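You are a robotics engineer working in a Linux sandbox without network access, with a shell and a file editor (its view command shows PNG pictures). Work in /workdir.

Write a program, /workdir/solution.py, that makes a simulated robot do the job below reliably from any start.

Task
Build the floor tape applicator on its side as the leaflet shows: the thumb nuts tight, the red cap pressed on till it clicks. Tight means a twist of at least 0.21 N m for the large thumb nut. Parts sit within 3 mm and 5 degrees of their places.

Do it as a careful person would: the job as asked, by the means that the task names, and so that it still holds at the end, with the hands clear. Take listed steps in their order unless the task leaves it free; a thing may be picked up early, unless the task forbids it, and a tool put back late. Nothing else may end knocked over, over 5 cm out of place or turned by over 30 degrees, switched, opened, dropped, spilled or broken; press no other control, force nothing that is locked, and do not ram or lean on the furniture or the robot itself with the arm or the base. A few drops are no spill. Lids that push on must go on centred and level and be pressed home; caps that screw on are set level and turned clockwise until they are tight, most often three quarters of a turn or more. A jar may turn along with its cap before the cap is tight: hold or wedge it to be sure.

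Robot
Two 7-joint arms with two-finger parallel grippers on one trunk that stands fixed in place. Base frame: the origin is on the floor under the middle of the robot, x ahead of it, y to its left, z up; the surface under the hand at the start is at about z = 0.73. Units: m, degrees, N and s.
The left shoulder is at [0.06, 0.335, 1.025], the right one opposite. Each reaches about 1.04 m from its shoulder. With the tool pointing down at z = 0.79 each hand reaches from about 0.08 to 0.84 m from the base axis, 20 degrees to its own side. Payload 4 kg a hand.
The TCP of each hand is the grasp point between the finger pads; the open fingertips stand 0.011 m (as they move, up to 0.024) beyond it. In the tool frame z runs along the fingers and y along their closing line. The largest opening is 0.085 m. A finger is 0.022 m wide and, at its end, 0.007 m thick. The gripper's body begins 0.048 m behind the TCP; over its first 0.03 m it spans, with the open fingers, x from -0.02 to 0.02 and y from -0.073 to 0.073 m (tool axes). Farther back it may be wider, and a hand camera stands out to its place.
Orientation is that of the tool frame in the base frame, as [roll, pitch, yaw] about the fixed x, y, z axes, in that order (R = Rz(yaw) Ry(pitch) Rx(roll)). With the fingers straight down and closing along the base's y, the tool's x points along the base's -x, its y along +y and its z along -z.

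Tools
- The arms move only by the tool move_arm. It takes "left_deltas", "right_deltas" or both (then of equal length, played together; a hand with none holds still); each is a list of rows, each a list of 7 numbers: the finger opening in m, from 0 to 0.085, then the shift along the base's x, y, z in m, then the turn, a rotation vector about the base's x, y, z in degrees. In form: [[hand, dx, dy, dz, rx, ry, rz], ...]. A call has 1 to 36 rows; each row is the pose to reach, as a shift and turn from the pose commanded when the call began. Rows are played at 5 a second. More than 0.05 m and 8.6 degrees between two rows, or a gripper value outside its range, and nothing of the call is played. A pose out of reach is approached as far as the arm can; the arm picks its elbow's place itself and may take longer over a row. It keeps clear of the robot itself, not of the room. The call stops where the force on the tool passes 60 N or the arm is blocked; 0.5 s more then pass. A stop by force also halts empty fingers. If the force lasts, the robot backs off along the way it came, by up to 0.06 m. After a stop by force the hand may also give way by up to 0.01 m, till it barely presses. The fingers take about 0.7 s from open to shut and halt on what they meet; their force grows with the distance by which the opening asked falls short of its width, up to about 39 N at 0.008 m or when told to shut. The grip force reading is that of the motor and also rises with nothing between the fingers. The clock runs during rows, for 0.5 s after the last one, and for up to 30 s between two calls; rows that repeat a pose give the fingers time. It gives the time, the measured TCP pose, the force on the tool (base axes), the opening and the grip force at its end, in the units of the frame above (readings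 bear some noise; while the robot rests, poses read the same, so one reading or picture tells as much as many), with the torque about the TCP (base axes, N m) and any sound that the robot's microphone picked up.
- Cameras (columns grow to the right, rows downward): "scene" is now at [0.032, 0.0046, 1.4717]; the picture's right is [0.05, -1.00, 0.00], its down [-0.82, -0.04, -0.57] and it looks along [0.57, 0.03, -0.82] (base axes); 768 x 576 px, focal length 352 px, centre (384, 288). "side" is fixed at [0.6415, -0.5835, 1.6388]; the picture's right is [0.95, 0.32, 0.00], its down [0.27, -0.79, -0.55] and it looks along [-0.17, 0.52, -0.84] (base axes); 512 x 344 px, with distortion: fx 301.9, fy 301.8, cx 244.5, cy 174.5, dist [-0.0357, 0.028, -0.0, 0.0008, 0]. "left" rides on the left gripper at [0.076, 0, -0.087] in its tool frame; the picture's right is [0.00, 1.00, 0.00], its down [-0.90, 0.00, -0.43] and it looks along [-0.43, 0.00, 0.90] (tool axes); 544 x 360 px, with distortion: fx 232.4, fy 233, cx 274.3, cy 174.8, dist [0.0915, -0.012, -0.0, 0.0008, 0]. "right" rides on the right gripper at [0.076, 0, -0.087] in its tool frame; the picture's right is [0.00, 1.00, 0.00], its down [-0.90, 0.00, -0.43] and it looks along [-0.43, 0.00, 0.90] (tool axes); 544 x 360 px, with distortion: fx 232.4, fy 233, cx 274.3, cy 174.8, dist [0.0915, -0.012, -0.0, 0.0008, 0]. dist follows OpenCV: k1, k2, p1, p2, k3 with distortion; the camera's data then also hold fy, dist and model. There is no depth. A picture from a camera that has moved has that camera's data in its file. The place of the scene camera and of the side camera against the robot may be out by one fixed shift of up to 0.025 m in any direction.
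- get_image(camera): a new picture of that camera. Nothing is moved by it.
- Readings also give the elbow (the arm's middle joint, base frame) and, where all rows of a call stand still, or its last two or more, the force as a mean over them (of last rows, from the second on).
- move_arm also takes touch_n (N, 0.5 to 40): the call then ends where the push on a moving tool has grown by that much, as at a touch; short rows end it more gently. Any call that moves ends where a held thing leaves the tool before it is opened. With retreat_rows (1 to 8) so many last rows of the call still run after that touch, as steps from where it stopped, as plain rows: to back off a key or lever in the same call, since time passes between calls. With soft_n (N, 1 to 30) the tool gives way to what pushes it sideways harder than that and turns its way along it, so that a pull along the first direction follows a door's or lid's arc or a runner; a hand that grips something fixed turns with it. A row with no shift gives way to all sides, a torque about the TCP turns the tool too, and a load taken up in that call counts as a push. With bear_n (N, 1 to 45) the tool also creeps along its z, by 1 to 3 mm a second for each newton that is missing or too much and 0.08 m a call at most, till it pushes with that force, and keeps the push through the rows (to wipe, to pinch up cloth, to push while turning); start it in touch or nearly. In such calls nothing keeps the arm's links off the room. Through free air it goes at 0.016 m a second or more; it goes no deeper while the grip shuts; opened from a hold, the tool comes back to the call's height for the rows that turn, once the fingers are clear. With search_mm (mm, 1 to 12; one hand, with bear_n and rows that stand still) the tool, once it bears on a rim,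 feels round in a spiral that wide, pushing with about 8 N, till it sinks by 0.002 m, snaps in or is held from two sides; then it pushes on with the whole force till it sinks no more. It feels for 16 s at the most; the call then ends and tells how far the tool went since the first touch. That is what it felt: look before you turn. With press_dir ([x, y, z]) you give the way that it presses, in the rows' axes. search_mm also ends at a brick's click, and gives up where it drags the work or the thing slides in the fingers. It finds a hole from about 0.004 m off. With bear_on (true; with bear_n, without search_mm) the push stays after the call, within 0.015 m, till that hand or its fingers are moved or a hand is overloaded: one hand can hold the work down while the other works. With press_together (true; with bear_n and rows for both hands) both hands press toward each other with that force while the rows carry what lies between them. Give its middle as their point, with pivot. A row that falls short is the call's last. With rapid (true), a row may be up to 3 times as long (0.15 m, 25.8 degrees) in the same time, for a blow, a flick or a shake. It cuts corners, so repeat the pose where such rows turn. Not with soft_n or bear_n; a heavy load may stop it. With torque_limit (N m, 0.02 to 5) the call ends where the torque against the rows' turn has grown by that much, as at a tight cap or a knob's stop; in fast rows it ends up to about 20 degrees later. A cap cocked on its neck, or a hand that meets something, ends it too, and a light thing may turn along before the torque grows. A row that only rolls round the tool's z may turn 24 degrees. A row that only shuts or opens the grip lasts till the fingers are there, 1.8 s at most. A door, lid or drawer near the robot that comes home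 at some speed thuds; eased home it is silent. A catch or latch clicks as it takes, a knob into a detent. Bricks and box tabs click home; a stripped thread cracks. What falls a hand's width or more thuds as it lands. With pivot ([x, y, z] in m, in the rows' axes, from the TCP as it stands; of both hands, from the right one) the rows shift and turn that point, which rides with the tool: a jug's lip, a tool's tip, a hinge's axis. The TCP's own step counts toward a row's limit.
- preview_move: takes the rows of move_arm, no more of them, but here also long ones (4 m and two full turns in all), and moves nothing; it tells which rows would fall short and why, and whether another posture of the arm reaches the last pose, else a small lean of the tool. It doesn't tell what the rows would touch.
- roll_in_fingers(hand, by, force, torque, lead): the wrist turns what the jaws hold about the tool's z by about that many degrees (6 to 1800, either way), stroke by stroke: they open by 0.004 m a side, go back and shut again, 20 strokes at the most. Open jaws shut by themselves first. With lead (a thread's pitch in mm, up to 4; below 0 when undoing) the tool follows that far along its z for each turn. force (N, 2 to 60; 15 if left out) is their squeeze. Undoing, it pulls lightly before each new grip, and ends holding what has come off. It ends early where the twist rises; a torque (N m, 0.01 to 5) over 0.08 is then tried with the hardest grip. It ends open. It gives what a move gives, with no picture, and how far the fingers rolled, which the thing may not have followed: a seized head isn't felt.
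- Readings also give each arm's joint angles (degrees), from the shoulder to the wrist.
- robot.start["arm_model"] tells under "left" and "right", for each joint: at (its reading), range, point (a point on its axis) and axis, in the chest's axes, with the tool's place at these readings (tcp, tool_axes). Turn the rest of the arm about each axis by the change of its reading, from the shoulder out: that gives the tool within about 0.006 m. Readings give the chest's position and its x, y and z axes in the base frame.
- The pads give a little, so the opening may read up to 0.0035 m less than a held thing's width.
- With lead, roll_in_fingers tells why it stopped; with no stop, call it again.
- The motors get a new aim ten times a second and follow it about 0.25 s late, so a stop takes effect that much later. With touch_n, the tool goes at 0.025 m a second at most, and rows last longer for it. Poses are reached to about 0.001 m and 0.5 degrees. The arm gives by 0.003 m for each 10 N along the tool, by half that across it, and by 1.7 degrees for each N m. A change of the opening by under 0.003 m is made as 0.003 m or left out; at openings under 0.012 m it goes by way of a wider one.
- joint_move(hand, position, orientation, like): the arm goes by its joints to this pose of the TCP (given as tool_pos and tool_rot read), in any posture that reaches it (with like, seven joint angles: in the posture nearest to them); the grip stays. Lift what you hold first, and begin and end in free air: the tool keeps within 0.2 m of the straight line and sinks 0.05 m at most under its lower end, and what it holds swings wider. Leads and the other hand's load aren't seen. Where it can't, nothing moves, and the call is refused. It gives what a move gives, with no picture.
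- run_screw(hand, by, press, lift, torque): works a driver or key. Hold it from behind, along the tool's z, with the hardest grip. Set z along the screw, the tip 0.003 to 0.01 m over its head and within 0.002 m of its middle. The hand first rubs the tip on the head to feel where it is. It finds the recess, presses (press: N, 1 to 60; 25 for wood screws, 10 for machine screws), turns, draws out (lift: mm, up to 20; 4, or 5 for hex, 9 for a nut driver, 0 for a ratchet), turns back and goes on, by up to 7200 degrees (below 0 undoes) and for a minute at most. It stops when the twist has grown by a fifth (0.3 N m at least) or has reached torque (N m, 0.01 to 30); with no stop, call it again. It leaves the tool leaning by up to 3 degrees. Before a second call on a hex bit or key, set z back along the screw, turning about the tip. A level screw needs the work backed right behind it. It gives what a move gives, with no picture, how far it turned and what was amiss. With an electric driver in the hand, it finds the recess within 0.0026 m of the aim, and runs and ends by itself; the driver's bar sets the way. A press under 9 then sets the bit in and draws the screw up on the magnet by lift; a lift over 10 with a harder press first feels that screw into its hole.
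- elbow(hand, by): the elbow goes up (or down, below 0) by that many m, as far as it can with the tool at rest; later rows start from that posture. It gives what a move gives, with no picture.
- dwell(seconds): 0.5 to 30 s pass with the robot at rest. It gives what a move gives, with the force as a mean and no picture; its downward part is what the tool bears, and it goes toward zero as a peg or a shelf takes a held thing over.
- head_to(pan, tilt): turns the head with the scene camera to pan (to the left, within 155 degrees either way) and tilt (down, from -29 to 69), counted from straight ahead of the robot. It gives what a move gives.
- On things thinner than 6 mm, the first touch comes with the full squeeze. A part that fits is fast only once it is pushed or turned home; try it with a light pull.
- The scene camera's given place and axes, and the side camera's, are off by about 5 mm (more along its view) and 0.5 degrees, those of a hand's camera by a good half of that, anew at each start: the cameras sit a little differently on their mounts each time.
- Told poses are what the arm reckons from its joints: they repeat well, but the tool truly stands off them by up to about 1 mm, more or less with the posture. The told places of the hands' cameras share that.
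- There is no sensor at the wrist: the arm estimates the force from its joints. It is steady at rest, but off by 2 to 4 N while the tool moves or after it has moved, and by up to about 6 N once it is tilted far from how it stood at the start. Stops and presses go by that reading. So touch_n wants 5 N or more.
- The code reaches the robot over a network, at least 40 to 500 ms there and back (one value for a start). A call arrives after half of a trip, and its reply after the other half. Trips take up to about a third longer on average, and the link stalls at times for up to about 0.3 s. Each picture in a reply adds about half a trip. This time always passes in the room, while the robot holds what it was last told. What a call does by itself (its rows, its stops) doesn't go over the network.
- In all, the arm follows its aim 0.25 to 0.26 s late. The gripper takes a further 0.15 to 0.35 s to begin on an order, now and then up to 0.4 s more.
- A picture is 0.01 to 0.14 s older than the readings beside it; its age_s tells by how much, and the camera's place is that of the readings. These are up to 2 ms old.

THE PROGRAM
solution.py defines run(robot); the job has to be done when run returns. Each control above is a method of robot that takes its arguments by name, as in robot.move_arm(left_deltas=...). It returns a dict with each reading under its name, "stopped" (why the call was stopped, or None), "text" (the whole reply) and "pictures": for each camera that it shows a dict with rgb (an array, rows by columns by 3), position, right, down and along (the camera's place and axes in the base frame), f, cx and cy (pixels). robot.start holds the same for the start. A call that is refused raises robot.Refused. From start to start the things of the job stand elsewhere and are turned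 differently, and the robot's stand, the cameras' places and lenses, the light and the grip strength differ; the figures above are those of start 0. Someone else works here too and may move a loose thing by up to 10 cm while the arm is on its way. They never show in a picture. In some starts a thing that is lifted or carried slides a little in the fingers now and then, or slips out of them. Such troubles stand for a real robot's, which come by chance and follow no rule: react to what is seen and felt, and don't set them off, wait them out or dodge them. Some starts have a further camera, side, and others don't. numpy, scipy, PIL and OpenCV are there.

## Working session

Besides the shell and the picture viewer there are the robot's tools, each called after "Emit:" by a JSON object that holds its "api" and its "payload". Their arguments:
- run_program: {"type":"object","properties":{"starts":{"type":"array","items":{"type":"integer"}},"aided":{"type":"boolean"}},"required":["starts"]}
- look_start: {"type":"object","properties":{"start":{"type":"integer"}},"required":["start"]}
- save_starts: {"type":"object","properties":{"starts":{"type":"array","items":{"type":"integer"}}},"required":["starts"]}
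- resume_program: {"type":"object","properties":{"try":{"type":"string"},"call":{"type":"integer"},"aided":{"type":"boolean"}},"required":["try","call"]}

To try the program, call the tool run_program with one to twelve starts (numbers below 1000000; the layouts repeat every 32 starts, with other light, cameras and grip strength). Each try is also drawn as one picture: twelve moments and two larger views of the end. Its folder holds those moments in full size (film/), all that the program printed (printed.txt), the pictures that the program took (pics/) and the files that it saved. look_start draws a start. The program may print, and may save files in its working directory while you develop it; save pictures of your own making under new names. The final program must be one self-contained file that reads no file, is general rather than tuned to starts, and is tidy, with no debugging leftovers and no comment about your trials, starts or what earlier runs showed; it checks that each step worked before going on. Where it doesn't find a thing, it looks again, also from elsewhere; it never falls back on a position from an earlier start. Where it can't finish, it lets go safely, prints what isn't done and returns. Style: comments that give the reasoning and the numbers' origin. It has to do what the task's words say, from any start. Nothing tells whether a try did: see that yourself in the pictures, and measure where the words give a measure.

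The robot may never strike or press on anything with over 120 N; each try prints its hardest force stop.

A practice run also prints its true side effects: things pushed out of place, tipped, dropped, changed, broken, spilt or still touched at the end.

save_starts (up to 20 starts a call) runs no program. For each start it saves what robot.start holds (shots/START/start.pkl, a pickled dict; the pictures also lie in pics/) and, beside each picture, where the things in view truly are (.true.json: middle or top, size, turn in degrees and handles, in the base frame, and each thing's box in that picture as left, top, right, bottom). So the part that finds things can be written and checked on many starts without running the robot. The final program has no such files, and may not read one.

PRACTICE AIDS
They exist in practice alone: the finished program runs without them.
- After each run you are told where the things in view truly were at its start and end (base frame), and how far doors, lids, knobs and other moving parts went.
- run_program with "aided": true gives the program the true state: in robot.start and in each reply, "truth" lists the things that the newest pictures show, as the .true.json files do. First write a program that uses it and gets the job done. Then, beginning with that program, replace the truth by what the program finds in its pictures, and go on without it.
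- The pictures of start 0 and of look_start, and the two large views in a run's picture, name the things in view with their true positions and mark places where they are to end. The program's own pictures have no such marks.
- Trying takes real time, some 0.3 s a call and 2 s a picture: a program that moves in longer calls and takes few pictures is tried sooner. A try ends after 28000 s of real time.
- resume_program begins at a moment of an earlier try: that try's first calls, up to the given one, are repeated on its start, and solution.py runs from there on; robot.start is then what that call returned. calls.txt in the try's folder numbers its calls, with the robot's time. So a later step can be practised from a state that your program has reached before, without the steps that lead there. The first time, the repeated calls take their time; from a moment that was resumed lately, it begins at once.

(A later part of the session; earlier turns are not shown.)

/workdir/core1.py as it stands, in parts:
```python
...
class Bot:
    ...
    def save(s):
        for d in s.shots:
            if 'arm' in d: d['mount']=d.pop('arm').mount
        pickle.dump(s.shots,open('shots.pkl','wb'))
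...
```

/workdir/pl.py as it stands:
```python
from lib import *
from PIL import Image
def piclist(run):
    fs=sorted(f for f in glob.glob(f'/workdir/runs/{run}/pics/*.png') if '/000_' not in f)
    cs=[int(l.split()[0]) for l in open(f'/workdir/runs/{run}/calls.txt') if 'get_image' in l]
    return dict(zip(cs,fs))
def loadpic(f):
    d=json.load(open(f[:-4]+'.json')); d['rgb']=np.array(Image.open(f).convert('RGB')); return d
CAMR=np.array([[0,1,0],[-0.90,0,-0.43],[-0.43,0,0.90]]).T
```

Emit:
{"api": "run_program", "payload": {"starts": [35,36,40,45,62,70]}}

```text
start 35: the program ran to its end; ended at 1367 s after 658 calls; force stops 0; side effects: none; picture: runs/042_start35/film.png
truly, at the start (base frame, m): applicator wheel middle [0.763, 0.321, 0.745], turned 114.0 degrees; applicator wheel middle [0.754, 0.205, 0.747], turned 15.0 degrees; axle spacer middle [0.734, 0.148, 0.761], turned -177.0 degrees; pressure roller middle [0.505, -0.308, 0.777], turned -163.0 degrees; guide roller middle [0.441, -0.157, 0.777], turned -55.0 degrees; spool disc middle [0.628, -0.33, 0.75], turned -90.0 degrees; blue court tape roll middle [0.48, -0.501, 0.765], turned -8.0 degrees; spool hub middle [0.628, -0.455, 0.765], turned -90.0 degrees; applicator handle middle [0.623, 0.264, 0.777], turned -90.0 degrees; side frame middle [0.496, 0.245, 0.752], turned -90.0 degrees; steel washer middle [0.718, -0.095, 0.749], turned -90.0 degrees; steel washer middle [0.718, -0.15, 0.749], turned -90.0 degrees; steel washer middle [0.718, -0.205, 0.749], turned -90.0 degrees; large thumb nut middle [0.73, 0.036, 0.747], turned -150.0 degrees; large thumb nut middle [0.718, -0.338, 0.747], turned -90.0 degrees; large thumb nut middle [0.718, -0.401, 0.747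], turned -90.0 degrees
truly, at the end (base frame, m): applicator wheel middle [0.491, 0.001, 0.76], turned 129.0 degrees; applicator wheel middle [0.491, 0.001, 0.818], turned 32.0 degrees; axle spacer middle [0.491, 0.001, 0.789], turned 172.0 degrees; pressure roller middle [0.485, -0.179, 0.789], turned 153.0 degrees; guide roller middle [0.488, -0.104, 0.789], turned -146.0 degrees; spool disc middle [0.584, -0.095, 0.762], turned -60.0 degrees; blue court tape roll middle [0.585, -0.094, 0.781], turned 23.0 degrees; spool hub middle [0.584, -0.095, 0.801], turned -61.0 degrees; applicator handle middle [0.643, 0.059, 0.789], turned 44.0 degrees; side frame middle [0.538, -0.085, 0.83], turned -91.0 degrees; steel washer middle [0.59, 0.009, 0.835], turned -172.0 degrees; steel washer middle [0.485, -0.179, 0.835], turned -38.0 degrees; steel washer middle [0.491, 0.001, 0.835], turned 149.0 degrees; large thumb nut middle [0.591, 0.01, 0.843], turned 146.0 degrees; large thumb nut middle [0.491, 0.001, 0.844], turned 149.0 degrees; large thumb nut middle [0.484, -0.179, 0.844], turned -106.0 degrees
The applicator is built.

start 36: the program ran to its end; ended at 1453 s after 765 calls; force stops 0; side effects: none; picture: runs/042_start36/film.png
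truly, at the start (base frame, m): applicator wheel middle [0.645, 0.096, 0.748], turned -3.0 degrees; applicator wheel middle [0.668, 0.289, 0.748], turned 5.0 degrees; axle spacer middle [0.684, 0.202, 0.761], turned -38.0 degrees; pressure roller middle [0.473, -0.235, 0.777], turned -90.0 degrees; guide roller middle [0.386, -0.18, 0.777], turned 105.0 degrees; spool disc middle [0.567, -0.284, 0.75], turned 85.0 degrees; blue court tape roll middle [0.391, -0.366, 0.765], turned -67.0 degrees; spool hub middle [0.578, -0.405, 0.765], turned -90.0 degrees; applicator handle middle [0.573, 0.314, 0.777], turned -90.0 degrees; side frame middle [0.446, 0.295, 0.752], turned -90.0 degrees; steel washer middle [0.668, -0.045, 0.749], turned -90.0 degrees; steel washer middle [0.668, -0.1, 0.749], turned -90.0 degrees; steel washer middle [0.668, -0.155, 0.749], turned -90.0 degrees; large thumb nut middle [0.684, -0.203, 0.747], turned -37.0 degrees; large thumb nut middle [0.653, -0.287, 0.747], turned -172.0 degrees; large thumb nut middle [0.668, -0.351, 0.747], turned -90.0 degrees
truly, at the end (base frame, m): applicator wheel middle [0.438, 0.052, 0.818], turned 12.0 degrees; applicator wheel middle [0.439, 0.052, 0.76], turned 22.0 degrees; axle spacer middle [0.439, 0.053, 0.789], turned -21.0 degrees; pressure roller middle [0.437, -0.127, 0.789], turned -104.0 degrees; guide roller middle [0.438, -0.052, 0.789], turned 62.0 degrees; spool disc middle [0.535, -0.041, 0.762], turned 115.0 degrees; blue court tape roll middle [0.534, -0.04, 0.781], turned -55.0 degrees; spool hub middle [0.534, -0.041, 0.801], turned -59.0 degrees; applicator handle middle [0.588, 0.115, 0.789], turned 46.0 degrees; side frame middle [0.488, -0.031, 0.83], turned -89.0 degrees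; steel washer middle [0.538, 0.063, 0.835], turned 172.0 degrees; steel washer middle [0.436, -0.127, 0.835], turned -37.0 degrees; steel washer middle [0.438, 0.053, 0.835], turned 151.0 degrees; large thumb nut middle [0.538, 0.064, 0.843], turned 143.0 degrees; large thumb nut middle [0.438, 0.053, 0.844], turned 66.0 degrees; large thumb nut middle [0.437, -0.127, 0.844], turned -89.0 degrees
The applicator is built.

start 40: the program ran to its end; ended at 1280 s after 706 calls; force stops 0; side effects: none; picture: runs/042_start40/film.png
truly, at the start (base frame, m): applicator wheel middle [0.753, 0.32, 0.748], turned -90.0 degrees; applicator wheel middle [0.792, 0.221, 0.748], turned -72.0 degrees; axle spacer middle [0.741, 0.013, 0.761], turned -171.0 degrees; pressure roller middle [0.541, -0.252, 0.777], turned -167.0 degrees; guide roller middle [0.519, -0.32, 0.777], turned -46.0 degrees; spool disc middle [0.678, -0.33, 0.75], turned -90.0 degrees; blue court tape roll middle [0.502, -0.441, 0.765], turned -42.0 degrees; spool hub middle [0.678, -0.455, 0.765], turned -90.0 degrees; applicator handle middle [0.673, 0.264, 0.777], turned -90.0 degrees; side frame middle [0.546, 0.245, 0.752], turned -90.0 degrees; steel washer middle [0.768, -0.095, 0.749], turned -90.0 degrees; steel washer middle [0.768, -0.15, 0.749], turned -90.0 degrees; steel washer middle [0.768, -0.205, 0.749], turned -90.0 degrees; large thumb nut middle [0.736, -0.051, 0.747], turned 168.0 degrees; large thumb nut middle [0.767, -0.318, 0.747], turned -45.0 degrees; large thumb nut middle [0.768, -0.401, 0.747], turned -90.0 degrees
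truly, at the end (base frame, m): applicator wheel middle [0.55, 0.008, 0.76], turned -110.0 degrees; applicator wheel middle [0.55, 0.008, 0.818], turned -103.0 degrees; axle spacer middle [0.551, 0.009, 0.789], turned 137.0 degrees; pressure roller middle [0.528, -0.17, 0.789], turned 172.0 degrees; guide roller middle [0.538, -0.096, 0.789], turned -114.0 degrees; spool disc middle [0.635, -0.095, 0.762], turned 47.0 degrees; blue court tape roll middle [0.636, -0.095, 0.781], turned -108.0 degrees; spool hub middle [0.635, -0.095, 0.801], turned -36.0 degrees; applicator handle middle [0.706, 0.053, 0.789], turned 39.0 degrees; side frame middle [0.59, -0.08, 0.83], turned -96.0 degrees; steel washer middle [0.651, 0.008, 0.835], turned -120.0 degrees; steel washer middle [0.529, -0.17, 0.835], turned -50.0 degrees; steel washer middle [0.551, 0.009, 0.835], turned -171.0 degrees; large thumb nut middle [0.651, 0.009, 0.843], turned 100.0 degrees; large thumb nut middle [0.55, 0.009, 0.844], turned -125.0 degrees; large thumb nut middle [0.528, -0.17, 0.844], turned -95.0 degrees
The applicator is built.

start 45: the program ran to its end; ended at 1374 s after 814 calls; force stops 0; side effects: none; picture: runs/042_start45/film.png
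truly, at the start (base frame, m): applicator wheel middle [0.663, 0.334, 0.748], turned -58.0 degrees; applicator wheel middle [0.666, 0.177, 0.748], turned 171.0 degrees; axle spacer middle [0.659, 0.095, 0.761], turned 162.0 degrees; pressure roller middle [0.479, -0.241, 0.777], turned 6.0 degrees; guide roller middle [0.4, -0.295, 0.777], turned 106.0 degrees; spool disc middle [0.578, -0.33, 0.75], turned -90.0 degrees; blue court tape roll middle [0.381, -0.496, 0.765], turned 1.0 degrees; spool hub middle [0.578, -0.455, 0.765], turned -90.0 degrees; applicator handle middle [0.573, 0.264, 0.777], turned -90.0 degrees; side frame middle [0.446, 0.245, 0.752], turned -90.0 degrees; steel washer middle [0.668, -0.095, 0.749], turned -90.0 degrees; steel washer middle [0.668, -0.15, 0.749], turned -90.0 degrees; steel washer middle [0.668, -0.205, 0.749], turned -90.0 degrees; large thumb nut middle [0.609, -0.143, 0.747], turned -22.0 degrees; large thumb nut middle [0.696, -0.347, 0.747], turned -146.0 degrees; large thumb nut middle [0.668, -0.401, 0.747], turned -90.0 degrees
truly, at the end (base frame, m): applicator wheel middle [0.44, 0.001, 0.818], turned -58.0 degrees; applicator wheel middle [0.44, 0.001, 0.76], turned -177.0 degrees; axle spacer middle [0.44, 0.001, 0.789], turned 173.0 degrees; pressure roller middle [0.435, -0.179, 0.789], turned -10.0 degrees; guide roller middle [0.437, -0.104, 0.789], turned 31.0 degrees; spool disc middle [0.534, -0.095, 0.762], turned -62.0 degrees; blue court tape roll middle [0.534, -0.094, 0.781], turned 39.0 degrees; spool hub middle [0.534, -0.094, 0.801], turned -61.0 degrees; applicator handle middle [0.591, 0.06, 0.789], turned 44.0 degrees; side frame middle [0.488, -0.084, 0.83], turned -90.0 degrees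; steel washer middle [0.54, 0.011, 0.835], turned 170.0 degrees; steel washer middle [0.435, -0.179, 0.835], turned -38.0 degrees; steel washer middle [0.44, 0.001, 0.835], turned 149.0 degrees; large thumb nut middle [0.439, 0.001, 0.844], turned -22.0 degrees; large thumb nut middle [0.54, 0.011, 0.843], turned -145.0 degrees; large thumb nut middle [0.434, -0.179, 0.844], turned -91.0 degrees
thumb nut on H: the thumb nut isn't where it was
The applicator is built.

start 62: the program ran to its end; ended at 1298 s after 747 calls; force stops 0; side effects: none; picture: runs/042_start62/film.png
truly, at the start (base frame, m): applicator wheel middle [0.706, 0.15, 0.748], turned 109.0 degrees; applicator wheel middle [0.703, 0.23, 0.748], turned -90.0 degrees; axle spacer middle [0.77, 0.17, 0.751], turned 71.0 degrees; pressure roller middle [0.522, -0.321, 0.777], turned 116.0 degrees; guide roller middle [0.434, -0.341, 0.777], turned 83.0 degrees; spool disc middle [0.623, -0.3, 0.75], turned -103.0 degrees; blue court tape roll middle [0.43, -0.453, 0.765], turned -71.0 degrees; spool hub middle [0.611, -0.419, 0.765], turned -1.0 degrees; applicator handle middle [0.623, 0.264, 0.777], turned -90.0 degrees; side frame middle [0.496, 0.245, 0.752], turned -90.0 degrees; steel washer middle [0.718, -0.095, 0.749], turned -90.0 degrees; steel washer middle [0.718, -0.15, 0.749], turned -90.0 degrees; steel washer middle [0.718, -0.205, 0.749], turned -90.0 degrees; large thumb nut middle [0.659, -0.098, 0.747], turned -38.0 degrees; large thumb nut middle [0.718, -0.338, 0.747], turned -90.0 degrees; large thumb nut middle [0.718, -0.401, 0.747], turned -90.0 degrees
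truly, at the end (base frame, m): applicator wheel middle [0.49, 0.003, 0.76], turned 109.0 degrees; applicator wheel middle [0.49, 0.003, 0.818], turned -91.0 degrees; axle spacer middle [0.491, 0.003, 0.789], turned -21.0 degrees; pressure roller middle [0.482, -0.176, 0.789], turned 99.0 degrees; guide roller middle [0.485, -0.101, 0.789], turned 23.0 degrees; spool disc middle [0.583, -0.093, 0.762], turned -84.0 degrees; blue court tape roll middle [0.583, -0.093, 0.781], turned -43.0 degrees; spool hub middle [0.583, -0.093, 0.801], turned 28.0 degrees; applicator handle middle [0.642, 0.061, 0.789], turned 44.0 degrees; side frame middle [0.537, -0.082, 0.83], turned -91.0 degrees; steel washer middle [0.482, -0.176, 0.835], turned -25.0 degrees; steel washer middle [0.591, 0.011, 0.835], turned 148.0 degrees; steel washer middle [0.49, 0.004, 0.835], turned 150.0 degrees; large thumb nut middle [0.49, 0.004, 0.844], turned -69.0 degrees; large thumb nut middle [0.482, -0.176, 0.844], turned -91.0 degrees; large thumb nut middle [0.59, 0.011, 0.843], turned 113.0 degrees
spacer on A: the left arm was stopped: stopped in row 8 (left hand): the held thing left the tool; the commanded pose is now the measured one
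The applicator is built.

start 70: the program ran to its end; ended at 1439 s after 863 calls; force stops 0; side effects: none; picture: runs/042_start70/film.png
truly, at the start (base frame, m): applicator wheel middle [0.703, 0.37, 0.748], turned -90.0 degrees; applicator wheel middle [0.739, 0.27, 0.748], turned -162.0 degrees; axle spacer middle [0.772, 0.204, 0.738], turned -88.0 degrees; pressure roller middle [0.532, -0.186, 0.777], turned 92.0 degrees; guide roller middle [0.434, -0.135, 0.777], turned -149.0 degrees; spool disc middle [0.628, -0.28, 0.75], turned -90.0 degrees; blue court tape roll middle [0.474, -0.308, 0.765], turned -42.0 degrees; spool hub middle [0.628, -0.405, 0.765], turned -90.0 degrees; applicator handle middle [0.623, 0.314, 0.777], turned -90.0 degrees; side frame middle [0.496, 0.295, 0.752], turned -90.0 degrees; steel washer middle [0.718, -0.045, 0.749], turned -90.0 degrees; steel washer middle [0.718, -0.1, 0.749], turned -90.0 degrees; steel washer middle [0.718, -0.155, 0.749], turned -90.0 degrees; large thumb nut middle [0.726, -0.201, 0.747], turned 13.0 degrees; large thumb nut middle [0.718, -0.288, 0.747], turned -90.0 degrees; large thumb nut middle [0.755, -0.348, 0.744], turned 164.0 degrees
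truly, at the end (base frame, m): applicator wheel middle [0.498, 0.057, 0.76], turned -96.0 degrees; applicator wheel middle [0.498, 0.057, 0.818], turned -153.0 degrees; axle spacer middle [0.498, 0.057, 0.789], turned 114.0 degrees; pressure roller middle [0.477, -0.121, 0.789], turned 46.0 degrees; guide roller middle [0.485, -0.047, 0.789], turned -164.0 degrees; spool disc middle [0.583, -0.046, 0.762], turned -62.0 degrees; blue court tape roll middle [0.584, -0.045, 0.781], turned -49.0 degrees; spool hub middle [0.583, -0.046, 0.801], turned 85.0 degrees; applicator handle middle [0.653, 0.103, 0.789], turned 39.0 degrees; side frame middle [0.537, -0.032, 0.83], turned -96.0 degrees; steel washer middle [0.598, 0.058, 0.835], turned -103.0 degrees; steel washer middle [0.477, -0.121, 0.835], turned -29.0 degrees; steel washer middle [0.498, 0.057, 0.835], turned 156.0 degrees; large thumb nut middle [0.476, -0.121, 0.844], turned 0.0 degrees; large thumb nut middle [0.498, 0.058, 0.844], turned 145.0 degrees; large thumb nut middle [0.598, 0.058, 0.843], turned 118.0 degrees
spacer on A: the spacer has slid too far in the fingers
thumb nut on P: the thumb nut on P isn't home
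The applicator is built.
```

View /workdir/runs/042_start70/film.png

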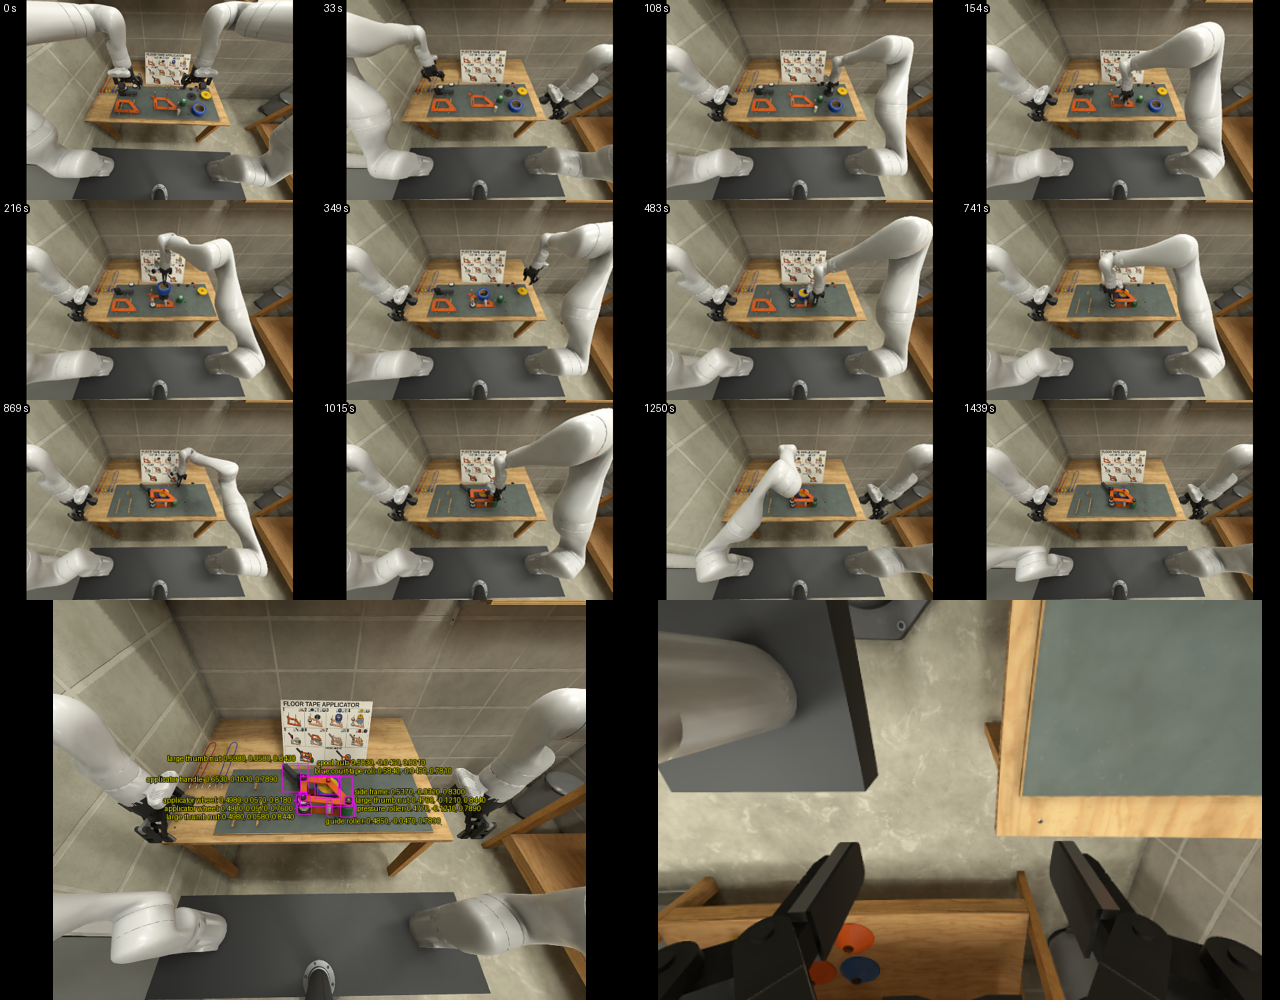

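```bash
cd /workdir; ls runs/042_start70 runs/042_start70/film; head -5 runs/042_start70/calls.txt | cut -c1-300; for s in 35 36 40 45 62 70; do echo == $s; grep -n -i "roll_in\|click\|thud\|crack" runs/042_start$s/calls.txt | cut -c1-200 | head -30; done
```

```text
runs/042_start70:
calls.txt
film
film.png
pics
printed.txt
solution.py

runs/042_start70/film:
00_0s.png
01_33s.png
02_108s.png
03_154s.png
04_216s.png
05_349s.png
06_483s.png
07_741s.png
08_869s.png
09_1015s.png
10_1250s.png
11_1439s.png
1 3.2 s joint_move
2 3.9 s move_arm
3 6.8 s joint_move
4 7.6 s move_arm
5 8.7 s head_to
== 35
== 36
== 40
== 45
== 62
== 70
```

```bash
cd /workdir; cat src/g_job.py
```

```text
# ----------------------------------------------------------------------------------------------------------------------
# The job
# ----------------------------------------------------------------------------------------------------------------------

# The leaflet's steps 2 to 8, in order: the part, its stud, and its underside above the mat in mm, which is the sum of
# what lies under it. In step 1 the base frame is laid down, studs up, as it already lies.
Step = namedtuple("Step", "shape stud seat")
STEPS = [Step(DISC, "S", 12), Step(GUIDE, "G", 12), Step(WHEEL, "A", 12),
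         Step(TAPE, "S", 16), Step(SPACER, "A", 28),
         Step(HUB, "S", 36), Step(WHEEL, "A", 70),
         Step(HANDLE, "H", 12), Step(PRESSURE, "P", 12),
         Step(FRAME, "A", 86),
         Step(WASHER, "A", 94), Step(WASHER, "P", 94), Step(WASHER, "H", 94),
         Step(CAP, "S", 94), Step(NUT, "A", 96), Step(NUT, "P", 96), Step(NUT, "H", 96)]
FREE_TRAVEL = {NUT: 0.008, CAP: 0.002}  # how far above their seats these meet the thread or the catch
LEAD = 0.00125  # an M8 thread's pitch
TIGHT = 0.28  # N m: the 0.21 asked for, and the 0.07 by which the highest third of the readings may be too high
SURELY_TIGHT = 0.33  # more than the readings' wander makes of a nut that runs free


def seat_of(step):
    """The part at its place, in the base frame's axes. The handle's second hole goes on the pin L."""
    yaw = heading(np.subtract(STUDS["L"], STUDS["H"])) if step.shape is HANDLE else 0
    return Body(step.shape, np.array([*STUDS[step.stud][:2], step.seat]) * MM, spin(yaw))


class Job:
    def __init__(self, robot):
        self.robot = robot
        self.arms = [Arm(robot, "left"), Arm(robot, "right")]
        self.bench = self.planner = None
        self.held, self.width = None, 0.0  # the part in the working hand, in tool axes, and its width between the pads
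        self.grip = self.gripped = self.taken_from = None
        self.sweeps = 0  # searches of half the table that the step may still make
        self.lost_at = None  # where a part left the hand that has not been seen since

    # Getting about ----------------------------------------------------------------------------------------------------

    def safe_height(self, R):
        """The TCP's height at which the hand and what it holds pass over everything on the mat."""
        points = hand_corners(0, R, 0)
        if self.held is not None:
            points = np.vstack([points, self.held.surface() @ R.T])
        tops = [body.surface()[:, 2].max() + 0.02 for body in self.bench.loose]  # a fallen part may lie on the studs
        return max([self.bench.mat_z + OVER_ALL, *tops]) - points[:, 2].min()

    def rise(self, height=None):
        """Goes straight up, and leans toward the shoulder only after the first 40 mm, if the arm is too short."""
        arm, height = self.arm, height or self.safe_height(self.arm.R)
        if height - arm.p[2] > 0.002:
            top = at_height(arm.p, height)
            if arm.strain(top, arm.R) > 1 and arm.joints(top, arm.R)[1] > 0.7:
                arm.go(at_height(arm.p, min(height, arm.p[2] + 0.04)))
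                top = arm.within_reach(top, arm.R)[0]
            arm.go(top, step=0.03)

    def travel(self, arm, p, R, opening=None):
        """Goes over the top of everything to above the pose, with the other arm out of the way."""
        if arm is not self.arm:
            self.park()
            self.arm = arm
        height = max(self.safe_height(arm.R), self.safe_height(R))
        self.rise(height)
        p = at_height(p, max(p[2], height))
        arm.go(*(arm.within_reach(p, R) if arm.strain(p, R) > 1 else (p, R)), opening)

    def park(self):
        if not self.arm.parked:
            self.travel(self.arm, *self.arm.rest_pose(), FULL_OPEN)
            self.arm.parked = True

    def look_from(self, arm, offset, yaw, pitch=0, centre=None):
        """A picture from a place relative to the rig's middle on the mat. y and yaw count toward the arm's own side."""
        centre = at_height(self.bench.base.middle if centre is None else centre, self.bench.mat_z)
        R = tool_axes(yaw * arm.side, pitch)
        self.travel(arm, *arm.within_reach(centre + np.array(offset) * [1, arm.side, 1], R), FULL_OPEN)
        return arm.look()

    # Looking round ----------------------------------------------------------------------------------------------------

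    def find_rig(self):
        """A first, rough place for the base frame, from the head camera. The table's top is about 0.73 m high."""
        cells = cells_round(np.array([0.55, 0, 0.73 + MAT_THICKNESS]), (0.35, 0.6))
        for pan, tilt in ((0, 55), (25, 50), (-25, 50), (0, 40), (0, 68)):
            self.robot.head_to(pan=pan, tilt=tilt)
            base = find_base([View(self.robot.get_image(camera="scene")["pictures"]["scene"], Camera())], cells)
            if base:
                self.bench = Bench(base)
                self.planner = Planner(self.bench)
                return
        raise Trouble("the base frame is nowhere to be seen")

    def calibrate(self, arm):
        """Turning the hand shows the camera's sideways error, pitching it the error along the fingers."""
        bench = self.bench
        for height in (0.18, 0.21, 0.16):
            views = [self.look_from(arm, (0, -0.03, height + 0.04), 90)]
            bench.base = find_base(views, cells_round(at_height(bench.base.middle, bench.mat_z), 0.25)) or bench.base
            views += [self.look_from(arm, (0, 0, height), yaw, pitch)
                      for yaw, pitch in ((90, 22), (90, -20), (180, 0), (270, 0))]
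            base, score = calibrate(arm.camera, views, bench.base)
            if score > 0.7:
                bench.base = base
                bench.learn_mat_colour(views)
                return views
        raise Trouble(f"the {arm.name} camera can't be calibrated")

    def sweep(self, arm, further=0.0):
        """Overlapping pictures of the arm's half of the table, from three sides."""
        return [self.look_from(arm, (x * (1 + 5 * further), y + further, 0.21), yaw) for x, y, yaw in
                ((0.09, 0.18, 270), (0.09, 0.34, 270), (0.04, 0.34, 180), (-0.02, 0.34, 90), (-0.02, 0.18, 90))]

    def survey(self):
        views, heights = [], []
        for arm in self.arms:
            views += self.calibrate(arm)
            heights.append(self.bench.base.p[2])
            self.bench.mat_z = np.mean(heights)
            views += self.sweep(arm)
        self.bench.map_table(views)
        self.take_stock(views, self.bench.whole_table())
        self.bench.add_bare_places()

    def take_stock(self, views, cells, fallen=False):
        """Looks for each part that is neither on the rig nor known to lie somewhere. Returns whether all are known."""
        bench, complete = self.bench, True
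        for shape in RESTS:
            known = [body.shape for body in bench.loose + bench.mounted].count(shape)
            missing = [step.shape for step in STEPS].count(shape) - known
            complete &= all(bench.add_found(shape, views, cells, fallen) for _ in range(missing))
        return complete

    def handiest_arm(self, p):
        """The arm that best reaches a place with its fingers straight down."""
        return min(self.arms, key=lambda arm: arm.strain(p, tool_axes(arm.middle_yaw(p))) + 0.3 * arm.parked
                   + min(self.planner.ease(arm, p, tool_axes(arm.middle_yaw(p))), 9))

    def look_round(self, near):
        """Looks for what has fallen or been moved near a place: from three sides, and if need be from three more."""
        bench, views = self.bench, []
        for centre, yaws in ((near, (-110, 0, 110)), ((near + bench.base.middle) / 2, (125, 55, -55))):
            arm = self.handiest_arm(at_height(centre, bench.mat_z + 0.21))
            for yaw in arm.side * arm.middle_yaw(centre) + np.array(yaws):
                # The camera looks back under the hand, and has the place in its middle from 50 mm further out.
                views.append(self.look_from(arm, 0.21 * UP - 0.05 * spin(yaw)[:, 0], yaw, centre=centre))
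            if length((centre - bench.base.middle)[:2]) < 0.16:
                bench.track(views)
            bench.refresh(views, near, 0.15)
            if self.take_stock(views, cells_round(at_height(near, bench.mat_z), 0.24), fallen=True):
                return

    def parts_like(self, shape):
        """The loose parts of this kind. If none is known, both arms look all over the table, and then further out."""
        bench = self.bench
        while not any(body.shape is shape for body in bench.loose):
            if not self.sweeps:
                raise Lost(f"no {shape.name} is to be found")
            self.sweeps -= 1
            arm = self.arm if self.sweeps % 2 else next(arm for arm in self.arms if arm is not self.arm)
            views = [self.look_from(arm, (0, 0, 0.22), yaw) for yaw in (90, 180, 270)]
            bench.track(views)
            views += self.sweep(arm, 0.08 * (self.sweeps // 2 % 2))
            bench.refresh(views, bench.base.middle, 1.0)
            self.take_stock(views, bench.whole_table(), fallen=True)
        return [body for body in bench.loose if body.shape is shape]

    # Taking a part ----------------------------------------------------------------------------------------------------

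    def choose(self, step, refused):
        """A plan straight to the stud or, where that is much worse, to a spare place. Returns it and which it is."""
        bench, planner, parts = self.bench, self.planner, self.parts_like(step.shape)
        goal = bench.base.carry(seat_of(step)).moved(FREE_TRAVEL.get(step.shape, 0) * UP)
        # One that lies on the rig or against it goes first, before it is in the way.
        rig = cKDTree(points_near(bench.rig(), bench.base.middle)[:, :2])
        parts = [part for part in parts if rig.query(part.surface()[:, :2])[0].min() < 0.025] or parts
        plan = planner.plan(self.arms, parts, [(0, goal)], refused)
        for part in parts if not plan or plan.cost > 4 else ():
            places = planner.spare_places(self.arms, step.shape, part)
            spare = planner.plan(self.arms, [part], places, refused, plan.cost - 2 if plan else np.inf,
                                 RIGHTING_GRIPS.get(step.shape, ()))
            if spare:
                return spare, False
        if not plan:
            self.make_room(parts[0], refused)
            raise Trouble(f"there was no room to grip the {step.shape.name}")
        return plan, True

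    def make_room(self, part, refused):
        """For a part that can't be gripped, once a look from nearby bears out that it is there: slides it toward more
        room, or else the rig away from it. Failing both, the next plan may use up the margins."""
        bench, planner = self.bench, self.planner
        self.look_round(part.middle)
        same = [body for body in bench.loose if body.shape is part.shape and length(body.middle - part.middle) < 0.006]
        for part in same[:1]:
            for way, action in ((planner.pushing, self.slide_part), (planner.making_way, self.slide_rig)):
                push = way(self.arms, part, refused)
                if push:
                    refused.append((push.start, push.R))
                    action(part, push)
                    return
            if planner.last_resort:
                bench.loose.remove(part)
                bench.doubted.append(part)  # it may be something else
            planner.last_resort = not planner.last_resort

    def slide_part(self, part, push):
        _, arm, start, end, R, drags = push
        self.travel(arm, start, R, 0.0)
        self.forget(part)
        arm.go(start + 0.03 * UP, R, step=0.02)
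        touched = arm.go(start, step=0.004, touch_n=8)
        if drags or part.shape is WASHER:  # the fingers would skim over a washer unless they slid on the floor
            arm.bear([(arm.p, R)] * 8 + arm.way(arm.p + end - start, R, 0.004), 7)
        elif not touched:
            arm.go(end, step=0.004, touch_n=12)
            arm.go(arm.p + 0.003 * unit(start - end))

    def slide_rig(self, part, push):
        bench, (_, arm, start, end, R, _) = self.bench, push
        width = GRIPS[FRAME][0].width * MM
        self.travel(arm, start, R, width + 0.012)
        self.forget(part)
        if arm.go(start, R, step=0.005, touch_n=8):
            raise Trouble("a finger met something beside the frame")
        if width - 0.005 < arm.grip(0.0) < width + 0.003:
            arm.go(end, step=0.003, touch_n=25)  # it slides under 10 N
            bench.base = bench.base.moved(at_height(arm.p - start, 0))
        arm.grip(width + 0.012)
        self.rise()
        bench.track([arm.look()])

    def forget(self, part):
        """For a part that is about to be touched: if anything goes wrong, it has to be looked for anew."""
        self.bench.loose.remove(part)
        self.lost_at = part.middle

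    def fetch(self, step, refused):
        """Takes the step's part so that it can go on its stud, first standing it up or handing it over if need be."""
        aim = view = None
        for _ in range(12):
            plan, direct = self.choose(step, refused)
            p, R = hand_for(plan.body, plan.held)
            if view and plan.arm is self.arm and length(plan.part.middle - aim) < 0.02:
                self.take(plan, view, refused)
                if direct:
                    return plan.goal
                self.set_down(plan.goal)
                view = None
            else:
                self.travel(plan.arm, p, R, min(plan.grip.width * MM + 0.03, FULL_OPEN))
                aim, view, known = plan.part.middle, plan.arm.look(), len(self.bench.loose)
                self.bench.refresh([view], aim, 0.14)
                if len(self.bench.loose) < known:
                    self.look_round(aim)
                    view = None
                    alike = [body for body in self.bench.loose if body.shape is step.shape]
                    if not any(length(body.middle - aim) < 0.1 for body in alike):
                        self.bench.doubted.append(plan.part)
        raise Trouble(f"the {step.shape.name} doesn't stay where it was seen")

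    def take(self, plan, view, refused):
        arm, bench, name = plan.arm, self.bench, plan.part.shape.name
        width, (p, R) = plan.grip.width * MM, hand_for(plan.body, plan.held)
        opening, up = min(width + 2 * plan.grip.play * MM, FULL_OPEN), along_pads(R)
        if length(turn_vector(R @ arm.R.T)) > 8 or length((p - arm.p)[:2]) > 0.025:
            self.travel(arm, p, R)
        # A last look from just above, as it may have been moved meanwhile.
        over = plan.body.surface()[:, 2].max() + 0.012 - hand_corners(p, R, width)[:, 2].min()
        self.forget(plan.part)
        if length((p - bench.base.middle)[:2]) < 0.2:
            arm.go(p + up * (arm.p[2] - p[2]), R, opening)  # among the studs it has to come straight down
< truncated lines 275-438 >
...e(5):
            goal, tip = self.bring_over(step, goal)
            # The stud's tapered end leads a part in from 1.5 mm beside it. A stop within 3 mm of the end is a miss,
            # and so is any stop of a washer, which is too thin to bind on the stud.
            depth = min(0.007, tip - 0.002)
            short = self.lower(goal, tip - depth, 0.001, 7)
            on = short is None or (depth - short > 0.003 and step.shape is not WASHER) or step.shape is TAPE
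            if not on and depth - short < -0.0012:
                # It hangs lower in the fingers than the picture told, and the aim rests on that height.
                self.held = in_hand(self.part_in_hand().moved((depth - short) * UP), arm.p, arm.R)
            elif not on:
                off = arm.bear([(arm.p, arm.R)] * 3, 7, search_mm=3) - hand_for(goal, self.held)[0]
                sunk = tip - off[2] > max(0.0035, depth - short + 0.002)
                on = sunk and length(off[:2]) < 0.006  # further off, it has slid down beside the stud
                goal = goal.moved(at_height(self.part_in_hand().p - goal.p, 0) * on)
            if on and self.slide_down(goal, tip):
                self.let_go()
                return
            arm.go(arm.p + (goal.p[2] + tip + 0.006 - self.part_in_hand().p[2]) * UP, step=0.005)
        raise Trouble(f"the {step.shape.name} doesn't go on its stud")

    def slide_down(self, goal, tip):
        """Takes the part down its stud, freeing it as long as that gains ground. Returns whether to let go of it."""
        home = self.lower_home(goal)
        if goal.shape is WASHER:
            # One that misses the stud turns between the pads under less force than can be felt. On the stud its hole
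            # lets it tilt by 31 degrees at most, and if it binds there it slides down once it is let go.
            before, sunk = self.held, goal.p[2] + tip - self.part_in_hand().p[2]
            self.measure_held(self.arm.look())
            tilt, self.held = angle_between(self.held.axis, before.axis), before
            return sunk > 0.005 and tilt < 36
        height = np.inf
        while not home and self.arm.p[2] < height - 0.004:
            height = self.arm.p[2]
            self.jiggle(goal)
            goal = goal.moved(at_height(self.part_in_hand().p - goal.p, 0))
            home = self.lower_home(goal)
        return home

    def jiggle(self, goal):
        """Circles by 1 mm under a light push. The handle also turns to and fro, for its second hole to find the pin."""
        arm, rows = self.arm, []
        for angle in range(0, 721, 40):
            about = spin(3.5 * np.sin(np.radians(angle / 2)) * (goal.shape is HANDLE))
            circle = (spin(angle)[:, 0] - EYE[0] * (angle % 720 == 0)) * MM
            rows.append((goal.p + about @ (arm.p - goal.p) + circle, about @ arm.R))
        arm.bear(rows, 8)

    def on_stud(self, step, views):
        """Looks for the step's part along its stud. Returns the best match in the base frame's axes, and its score."""
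        bench = self.bench
        seat, rig = bench.base.carry(seat_of(step)), bench.rig()
        # The spacer's steel can't be told from the white wheel under it, so it counts only where it shows beside that.
        masks = [view.unexplained(rig, seat) if step.shape is SPACER else view.unexplained(bench.studs())
                 for view in views]
        shifts = np.arange(0, STUDS[step.stud][2] - step.seat, 2)[:, None] * MM * UP
        hung = seat.moved(shifts[likeness(views, masks, seat, shifts).argmax()])
        play = 5 if step.shape is TAPE else 1 if step.shape in (WASHER, FRAME) else 0.5  # of its bore on the stud
        fits = []
        for guess, slack, doubt in ((seat, 0.5, 0), (seat, 3, 0.05), (hung, 4, 0.1)):
            body, edges = fit(views, guess, (play, play, slack, 0, 0, 2 * (step.shape is HANDLE)), others=rig)
            fits.append((in_hand(body, bench.base.p, bench.base.R), edges + likeness(views, masks, body)[0] - doubt))
        return max(fits, key=lambda result: result[1])

    def look_at_seat(self, step, leeway, expected=True):
        """The step's part on its stud (None if it isn't there), and whether it is down to so far over its seat.

        One picture that clearly shows it where it is expected will do. All else is judged from more sides together.
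        """
        arm, bench, seat, views = self.arm, self.bench, seat_of(step), []
        beside = 0.0035 if step.shape is TAPE else 0.0025  # the hub's tapered end will centre the roll
        for yaw in (None, 120, 240):
            centre = bench.base.point(seat.p)
            aside = 0.05 * (step.shape is SPACER) * spin(yaw or 0)[:, 0]  # to see its top against the tyre or the mat
            views.append(arm.look() if yaw is None else self.look_from(arm, 0.19 * UP - aside, yaw, centre=centre))
            bench.track(views, [bench.base.carry(seat)])
            body, score = self.on_stud(step, views)
            sure = score > FOUND if len(views) == 3 else expected and score > FOUND + 0.2
            if sure and length((body.p - seat.p)[:2]) < beside and body.p[2] - seat.p[2] < leeway:
                return body, True
        return body if score > FOUND else None, False

    def check_seat(self, step, expected):
        """Counts the part as mounted if it is down on its seat; a nut or the cap need only be on the stud's end."""
        body, seated = self.look_at_seat(step, 0.003 + 1.4 * FREE_TRAVEL.get(step.shape, 0), expected)
        if body is None:
            raise Trouble(f"the {step.shape.name} isn't on its stud")
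        self.lost_at = None
        if not seated:
            self.bench.loose.append(self.bench.base.carry(body))
            raise Trouble(f"the {step.shape.name} isn't down on its seat")
        self.bench.mounted.append(body if step.shape in FREE_TRAVEL else seat_of(step))

    # Making fast ------------------------------------------------------------------------------------------------------

    def over_stud(self, step, height):
        return self.bench.base.point(np.array([*STUDS[step.stud][:2], height]) * MM)

    def twist_taken(self, zero):
        """Turns the nut on in small steps and never back, as the hand springs back after a stop by torque.

        Returns the twist that the nut took, or 0 if it still runs free. Single readings scatter by up to 0.1 N m, and
        each step adds 0.045 N m. A weak grip rides over the ribs of a tight nut, one in 9 steps: the twist then rises
        and falls, and the nut keeps the highest.
        """
        arm, twists = self.arm, []
        for _ in range(27):
            pose = arm.p, spin(-3) @ arm.R
            arm.send([pose] * 3, pressing=True)
            arm.assume(*pose)  # the next step counts from what it was told, not from where the twist has let it get
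            twists.append(arm.read("wrist_torque")[2] - zero)
            if len(twists) >= 4 and np.mean(twists[-4:]) > SURELY_TIGHT:
                return np.mean(twists[-4:])
            if len(twists) >= 9 and np.mean(twists) < 0.09:  # a free nut shows up to 0.07
                return 0.0
        return np.mean(sorted(twists)[-9:])

    def tighten(self, step):
        """Turns the nut clockwise in strokes of 260 degrees, the most that the last joint allows, till it is tight."""
        bench, arm, width = self.bench, self.handiest_arm(self.over_stud(step, 160)), 0.029
        # The fingertips stay 3 mm over the nut's seat, so that the pads hold it over all of its way down.
        height = step.seat + 3 + fingertip(width) / MM
        start = arm.middle_yaw(self.over_stud(step, height)) + 130
        self.travel(arm, self.over_stud(step, height), tool_axes(start), width + 0.012)
        idle, taken = [], [0.0]  # the twist as read with open fingers, which is its bias, and as taken by the nut
        to_go = FREE_TRAVEL[NUT] / LEAD * 360
        for _ in range(16):
            idle.append(arm.read("wrist_torque")[2])
            # A grip beside the nut's axis drags the rig, so the rig is measured before each stroke.
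            bench.track([arm.look()])
            p = self.over_stud(step, height)
            if length((p - arm.p)[:2]) > 0.005:
                self.travel(arm, p, tool_axes(start))
                continue
            if arm.go(p, step=0.004, touch_n=10):
                raise Trouble("a finger met something beside the nut")
            idle.append(arm.read("wrist_torque")[2])
            if not width - 0.005 < arm.grip(0.0) < width + 0.003:
                raise Trouble(f"the nut on {step.stud} isn't between the fingers")
            done = False
            while arm.yaw > start - 245 and not done:
                yaws = np.arange(arm.yaw, start - 261, -10)
                if arm.send([(p - (start - yaw) / 360 * LEAD * UP, tool_axes(yaw)) for yaw in yaws], torque_limit=0.24):
                    if arm.yaw < start - 200:
                        break  # too near the joint's stop to go on in steps
                    twist = self.twist_taken(np.mean(idle))
                    if twist > SURELY_TIGHT or start - arm.yaw > to_go:  # less counts only at the thread's end
                        taken.append(twist)
                    done = max(taken) > TIGHT or np.count_nonzero(taken) == 3  # by then the grip has given its all
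            arm.grip(width + 0.012)
            if done:
                if max(taken) < TIGHT:
                    print(f"The nut on {step.stud} may not be tight: the fingers slip on it at {max(taken):.2f} N m.")
                return
            to_go -= start - arm.yaw
            idle.append(arm.read("wrist_torque")[2])
            arm.send([(p, tool_axes(yaw)) for yaw in np.linspace(arm.yaw, start, 16)])
        raise Trouble(f"the nut on {step.stud} doesn't get tight")

    def press_cap(self, step):
        """Presses on the cap with shut fingers, ever harder till it clicks. A push fit takes up to 45 N."""
        arm = self.handiest_arm(self.over_stud(step, 160))
        top = step.seat + CAP_HEIGHT + fingertip(0) / MM
        self.travel(arm, self.over_stud(step, top + 20), tool_axes(arm.middle_yaw(self.over_stud(step, top)) + 60), 0.0)
        clicks = arm.clicks
        for force in (28, 45, 45):
            self.bench.track([arm.look()])
            arm.go(self.over_stud(step, top + 12))
            arm.go(self.over_stud(step, top - 1), step=0.002, touch_n=6)
            arm.bear([(arm.p, arm.R)] * 10, force)
            if arm.clicks > clicks:
                return
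            arm.go(self.over_stud(step, top + 20))
        if not any(arm.clicks for arm in self.arms):
            print("No click was heard from the cap, though it took the full push.")

    def make_fast(self, step):
        (self.tighten if step.shape is NUT else self.press_cap)(step)
        self.rise()
        self.arm.grip(0.05)
        self.bench.mounted.pop()
        body, home = self.look_at_seat(step, 0.0025)
        self.bench.mounted.append(body or seat_of(step))
        if not home:
            raise Trouble(f"the {step.shape.name} on {step.stud} isn't home")

    # The whole --------------------------------------------------------------------------------------------------------

    def recover(self):
        """Gets the hand empty and up in free air. What it holds is put on bare mat, or else where it came from."""
        arm = self.arm
        if self.holding():
            self.rise()
            goals = self.planner.spare_places(self.arms, self.held.shape) or [(0, self.taken_from)]
            cost, goal = self.planner.placing(arm, self.held, self.width, goals)
            if np.isfinite(cost):
                self.set_down(goal)
            else:
                self.lay_down(min((goal.middle for _, goal in goals), key=lambda p: length(p - arm.shoulder)))
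        elif self.held is not None:
            self.lost_at, self.held = self.part_in_hand().middle, None
        if arm.opening == 0:
            arm.grip(min(float(arm.read("finger_gap")) + 0.01, FULL_OPEN))
        self.rise()

    def lay_down(self, spot):
        """Lowers the held part as it hangs, and leaves it to be found again."""
        arm = self.arm
        self.travel(arm, arm.p + at_height(spot - self.part_in_hand().middle, 0), arm.R)
        lowest = self.part_in_hand().surface()[:, 2].min()
        self.feel_down(arm.p - (lowest - self.bench.floor(spot) + 0.005) * UP, arm.R)
        self.let_go()

    def do(self, number, step):
        """Does one step, going on from whatever state a mishap leaves."""
        bench, refused, checked = self.bench, [], False
        bench.doubted, self.sweeps, self.planner.last_resort = [], 6, False
        for _ in range(14):
            try:
                self.recover()
                if self.lost_at is not None:
                    if not checked and length((self.lost_at - bench.base.carry(seat_of(step)).middle)[:2]) < 0.03:
                        checked = True
                        self.check_seat(step, expected=False)  # it may have fallen onto its stud
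                    else:
                        near, self.lost_at = self.lost_at, None
                        self.look_round(near)
                if len(bench.mounted) <= number:
                    checked = False
                    self.put_on(step, self.fetch(step, refused))
                    self.rise()
                    checked = True
                    self.check_seat(step, expected=True)
                if step.shape in FREE_TRAVEL:
                    self.make_fast(step)
                return
            except Trouble as trouble:
                print(f"{step.shape.name} on {step.stud}: {trouble}")
        raise Lost(f"the {step.shape.name} couldn't be put on {step.stud}")

    def prepare(self):
        """Finds the rig and the parts. The rig may be moved while the cameras are calibrated on it."""
        for arm in self.arms:
            arm.unfold()
        for _ in range(3):
            try:
                self.park()
                self.find_rig()
                self.survey()
                return
            except Trouble as trouble:
                print(f"Looking round: {trouble}")
        raise Lost("the table couldn't be surveyed")

    def run(self):
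        done = 0
        try:
            self.prepare()
            for step in STEPS:
                self.do(done, step)
                done += 1
        except Exception as trouble:  # whatever it is, the hands must not be left in the work
            print(f"Stopped: {trouble}. Not done: " + ", ".join(f"{s.shape.name} on {s.stud}" for s in STEPS[done:]))
        else:
            print("The applicator is built.")
        for action in (self.recover, self.park) if self.bench else ():
            try:
                action()
            except Trouble as trouble:
                print(f"While withdrawing: {trouble}")


def run(robot):
    Job(robot).run()
```

```bash
cd /workdir; cat t60.py; for s in 35 36 40 45 62 70; do ls runs/042_start$s/pics/*.png | tail -1; done; python3 - <<'E'
import glob
from PIL import Image
ims=[Image.open(sorted(glob.glob(f'runs/042_start{s}/pics/*.png'))[-1]).convert('RGB') for s in (35,36,40,45,62,70)]
W,H=ims[0].size
m=Image.new('RGB',(W*3,H*2))
for i,im in enumerate(ims): m.paste(im,((i%3)*W,(i//3)*H))
m.save('m.png')
E
awk '{print $4}' runs/042_start70/calls.txt | cat -n | tail -330 | awk '{if($2!=p){printf "\n%s %s",$1,$2; p=$2} else printf "."}'
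```

```text
from pl import *
import sys
P=piclist(sys.argv[1]); a,b=int(sys.argv[2]),int(sys.argv[3])
ims=[]
for c,f in P.items():
    if a<=c<=b:
        im=loadpic(f)['rgb'].copy(); cv2.putText(im,f'{c} {os.path.basename(f)}',(5,18),0,0.6,(255,255,0),2); ims.append(im)
while len(ims)%3: ims.append(ims[0]*0)
Image.fromarray(np.vstack([np.hstack(ims[i:i+3]) for i in range(0,len(ims),3)])).save('m.png')
runs/042_start35/pics/714_left.png
runs/042_start36/pics/823_right.png
runs/042_start40/pics/759_left.png
runs/042_start45/pics/870_right.png
runs/042_start62/pics/801_right.png
runs/042_start70/pics/921_left.png

534 move_arm.
536 get_image
537 move_arm..................................
572 get_image
573 move_arm.............
587 get_image
588 move_arm
589 get_image
590 move_arm
591 elbow
592 move_arm
593 get_image
594 move_arm..
597 elbow
598 get_image
599 move_arm................................
632 get_image
633 move_arm....
638 get_image
639 move_arm..................................
674 get_image
675 move_arm...........................
703 get_image
704 move_arm....
709 get_image
710 move_arm....
715 get_image
716 move_arm.........
726 get_image
727 move_arm
728 elbow
729 move_arm
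730 get_image
731 move_arm
732 get_image
733 move_arm.....
739 get_image
740 move_arm
741 get_image
742 move_arm....
747 get_image
748 move_arm...
752 get_image
753 move_arm....
758 get_image
759 move_arm....
764 get_image
765 move_arm....
770 get_image
771 move_arm.
773 get_image
774 move_arm....
779 get_image
780 move_arm..............
795 get_image
796 move_arm....
801 get_image
802 move_arm..............
817 get_image
818 move_arm....
823 get_image
824 move_arm.....................................
862 get_image
863 move_arm
```

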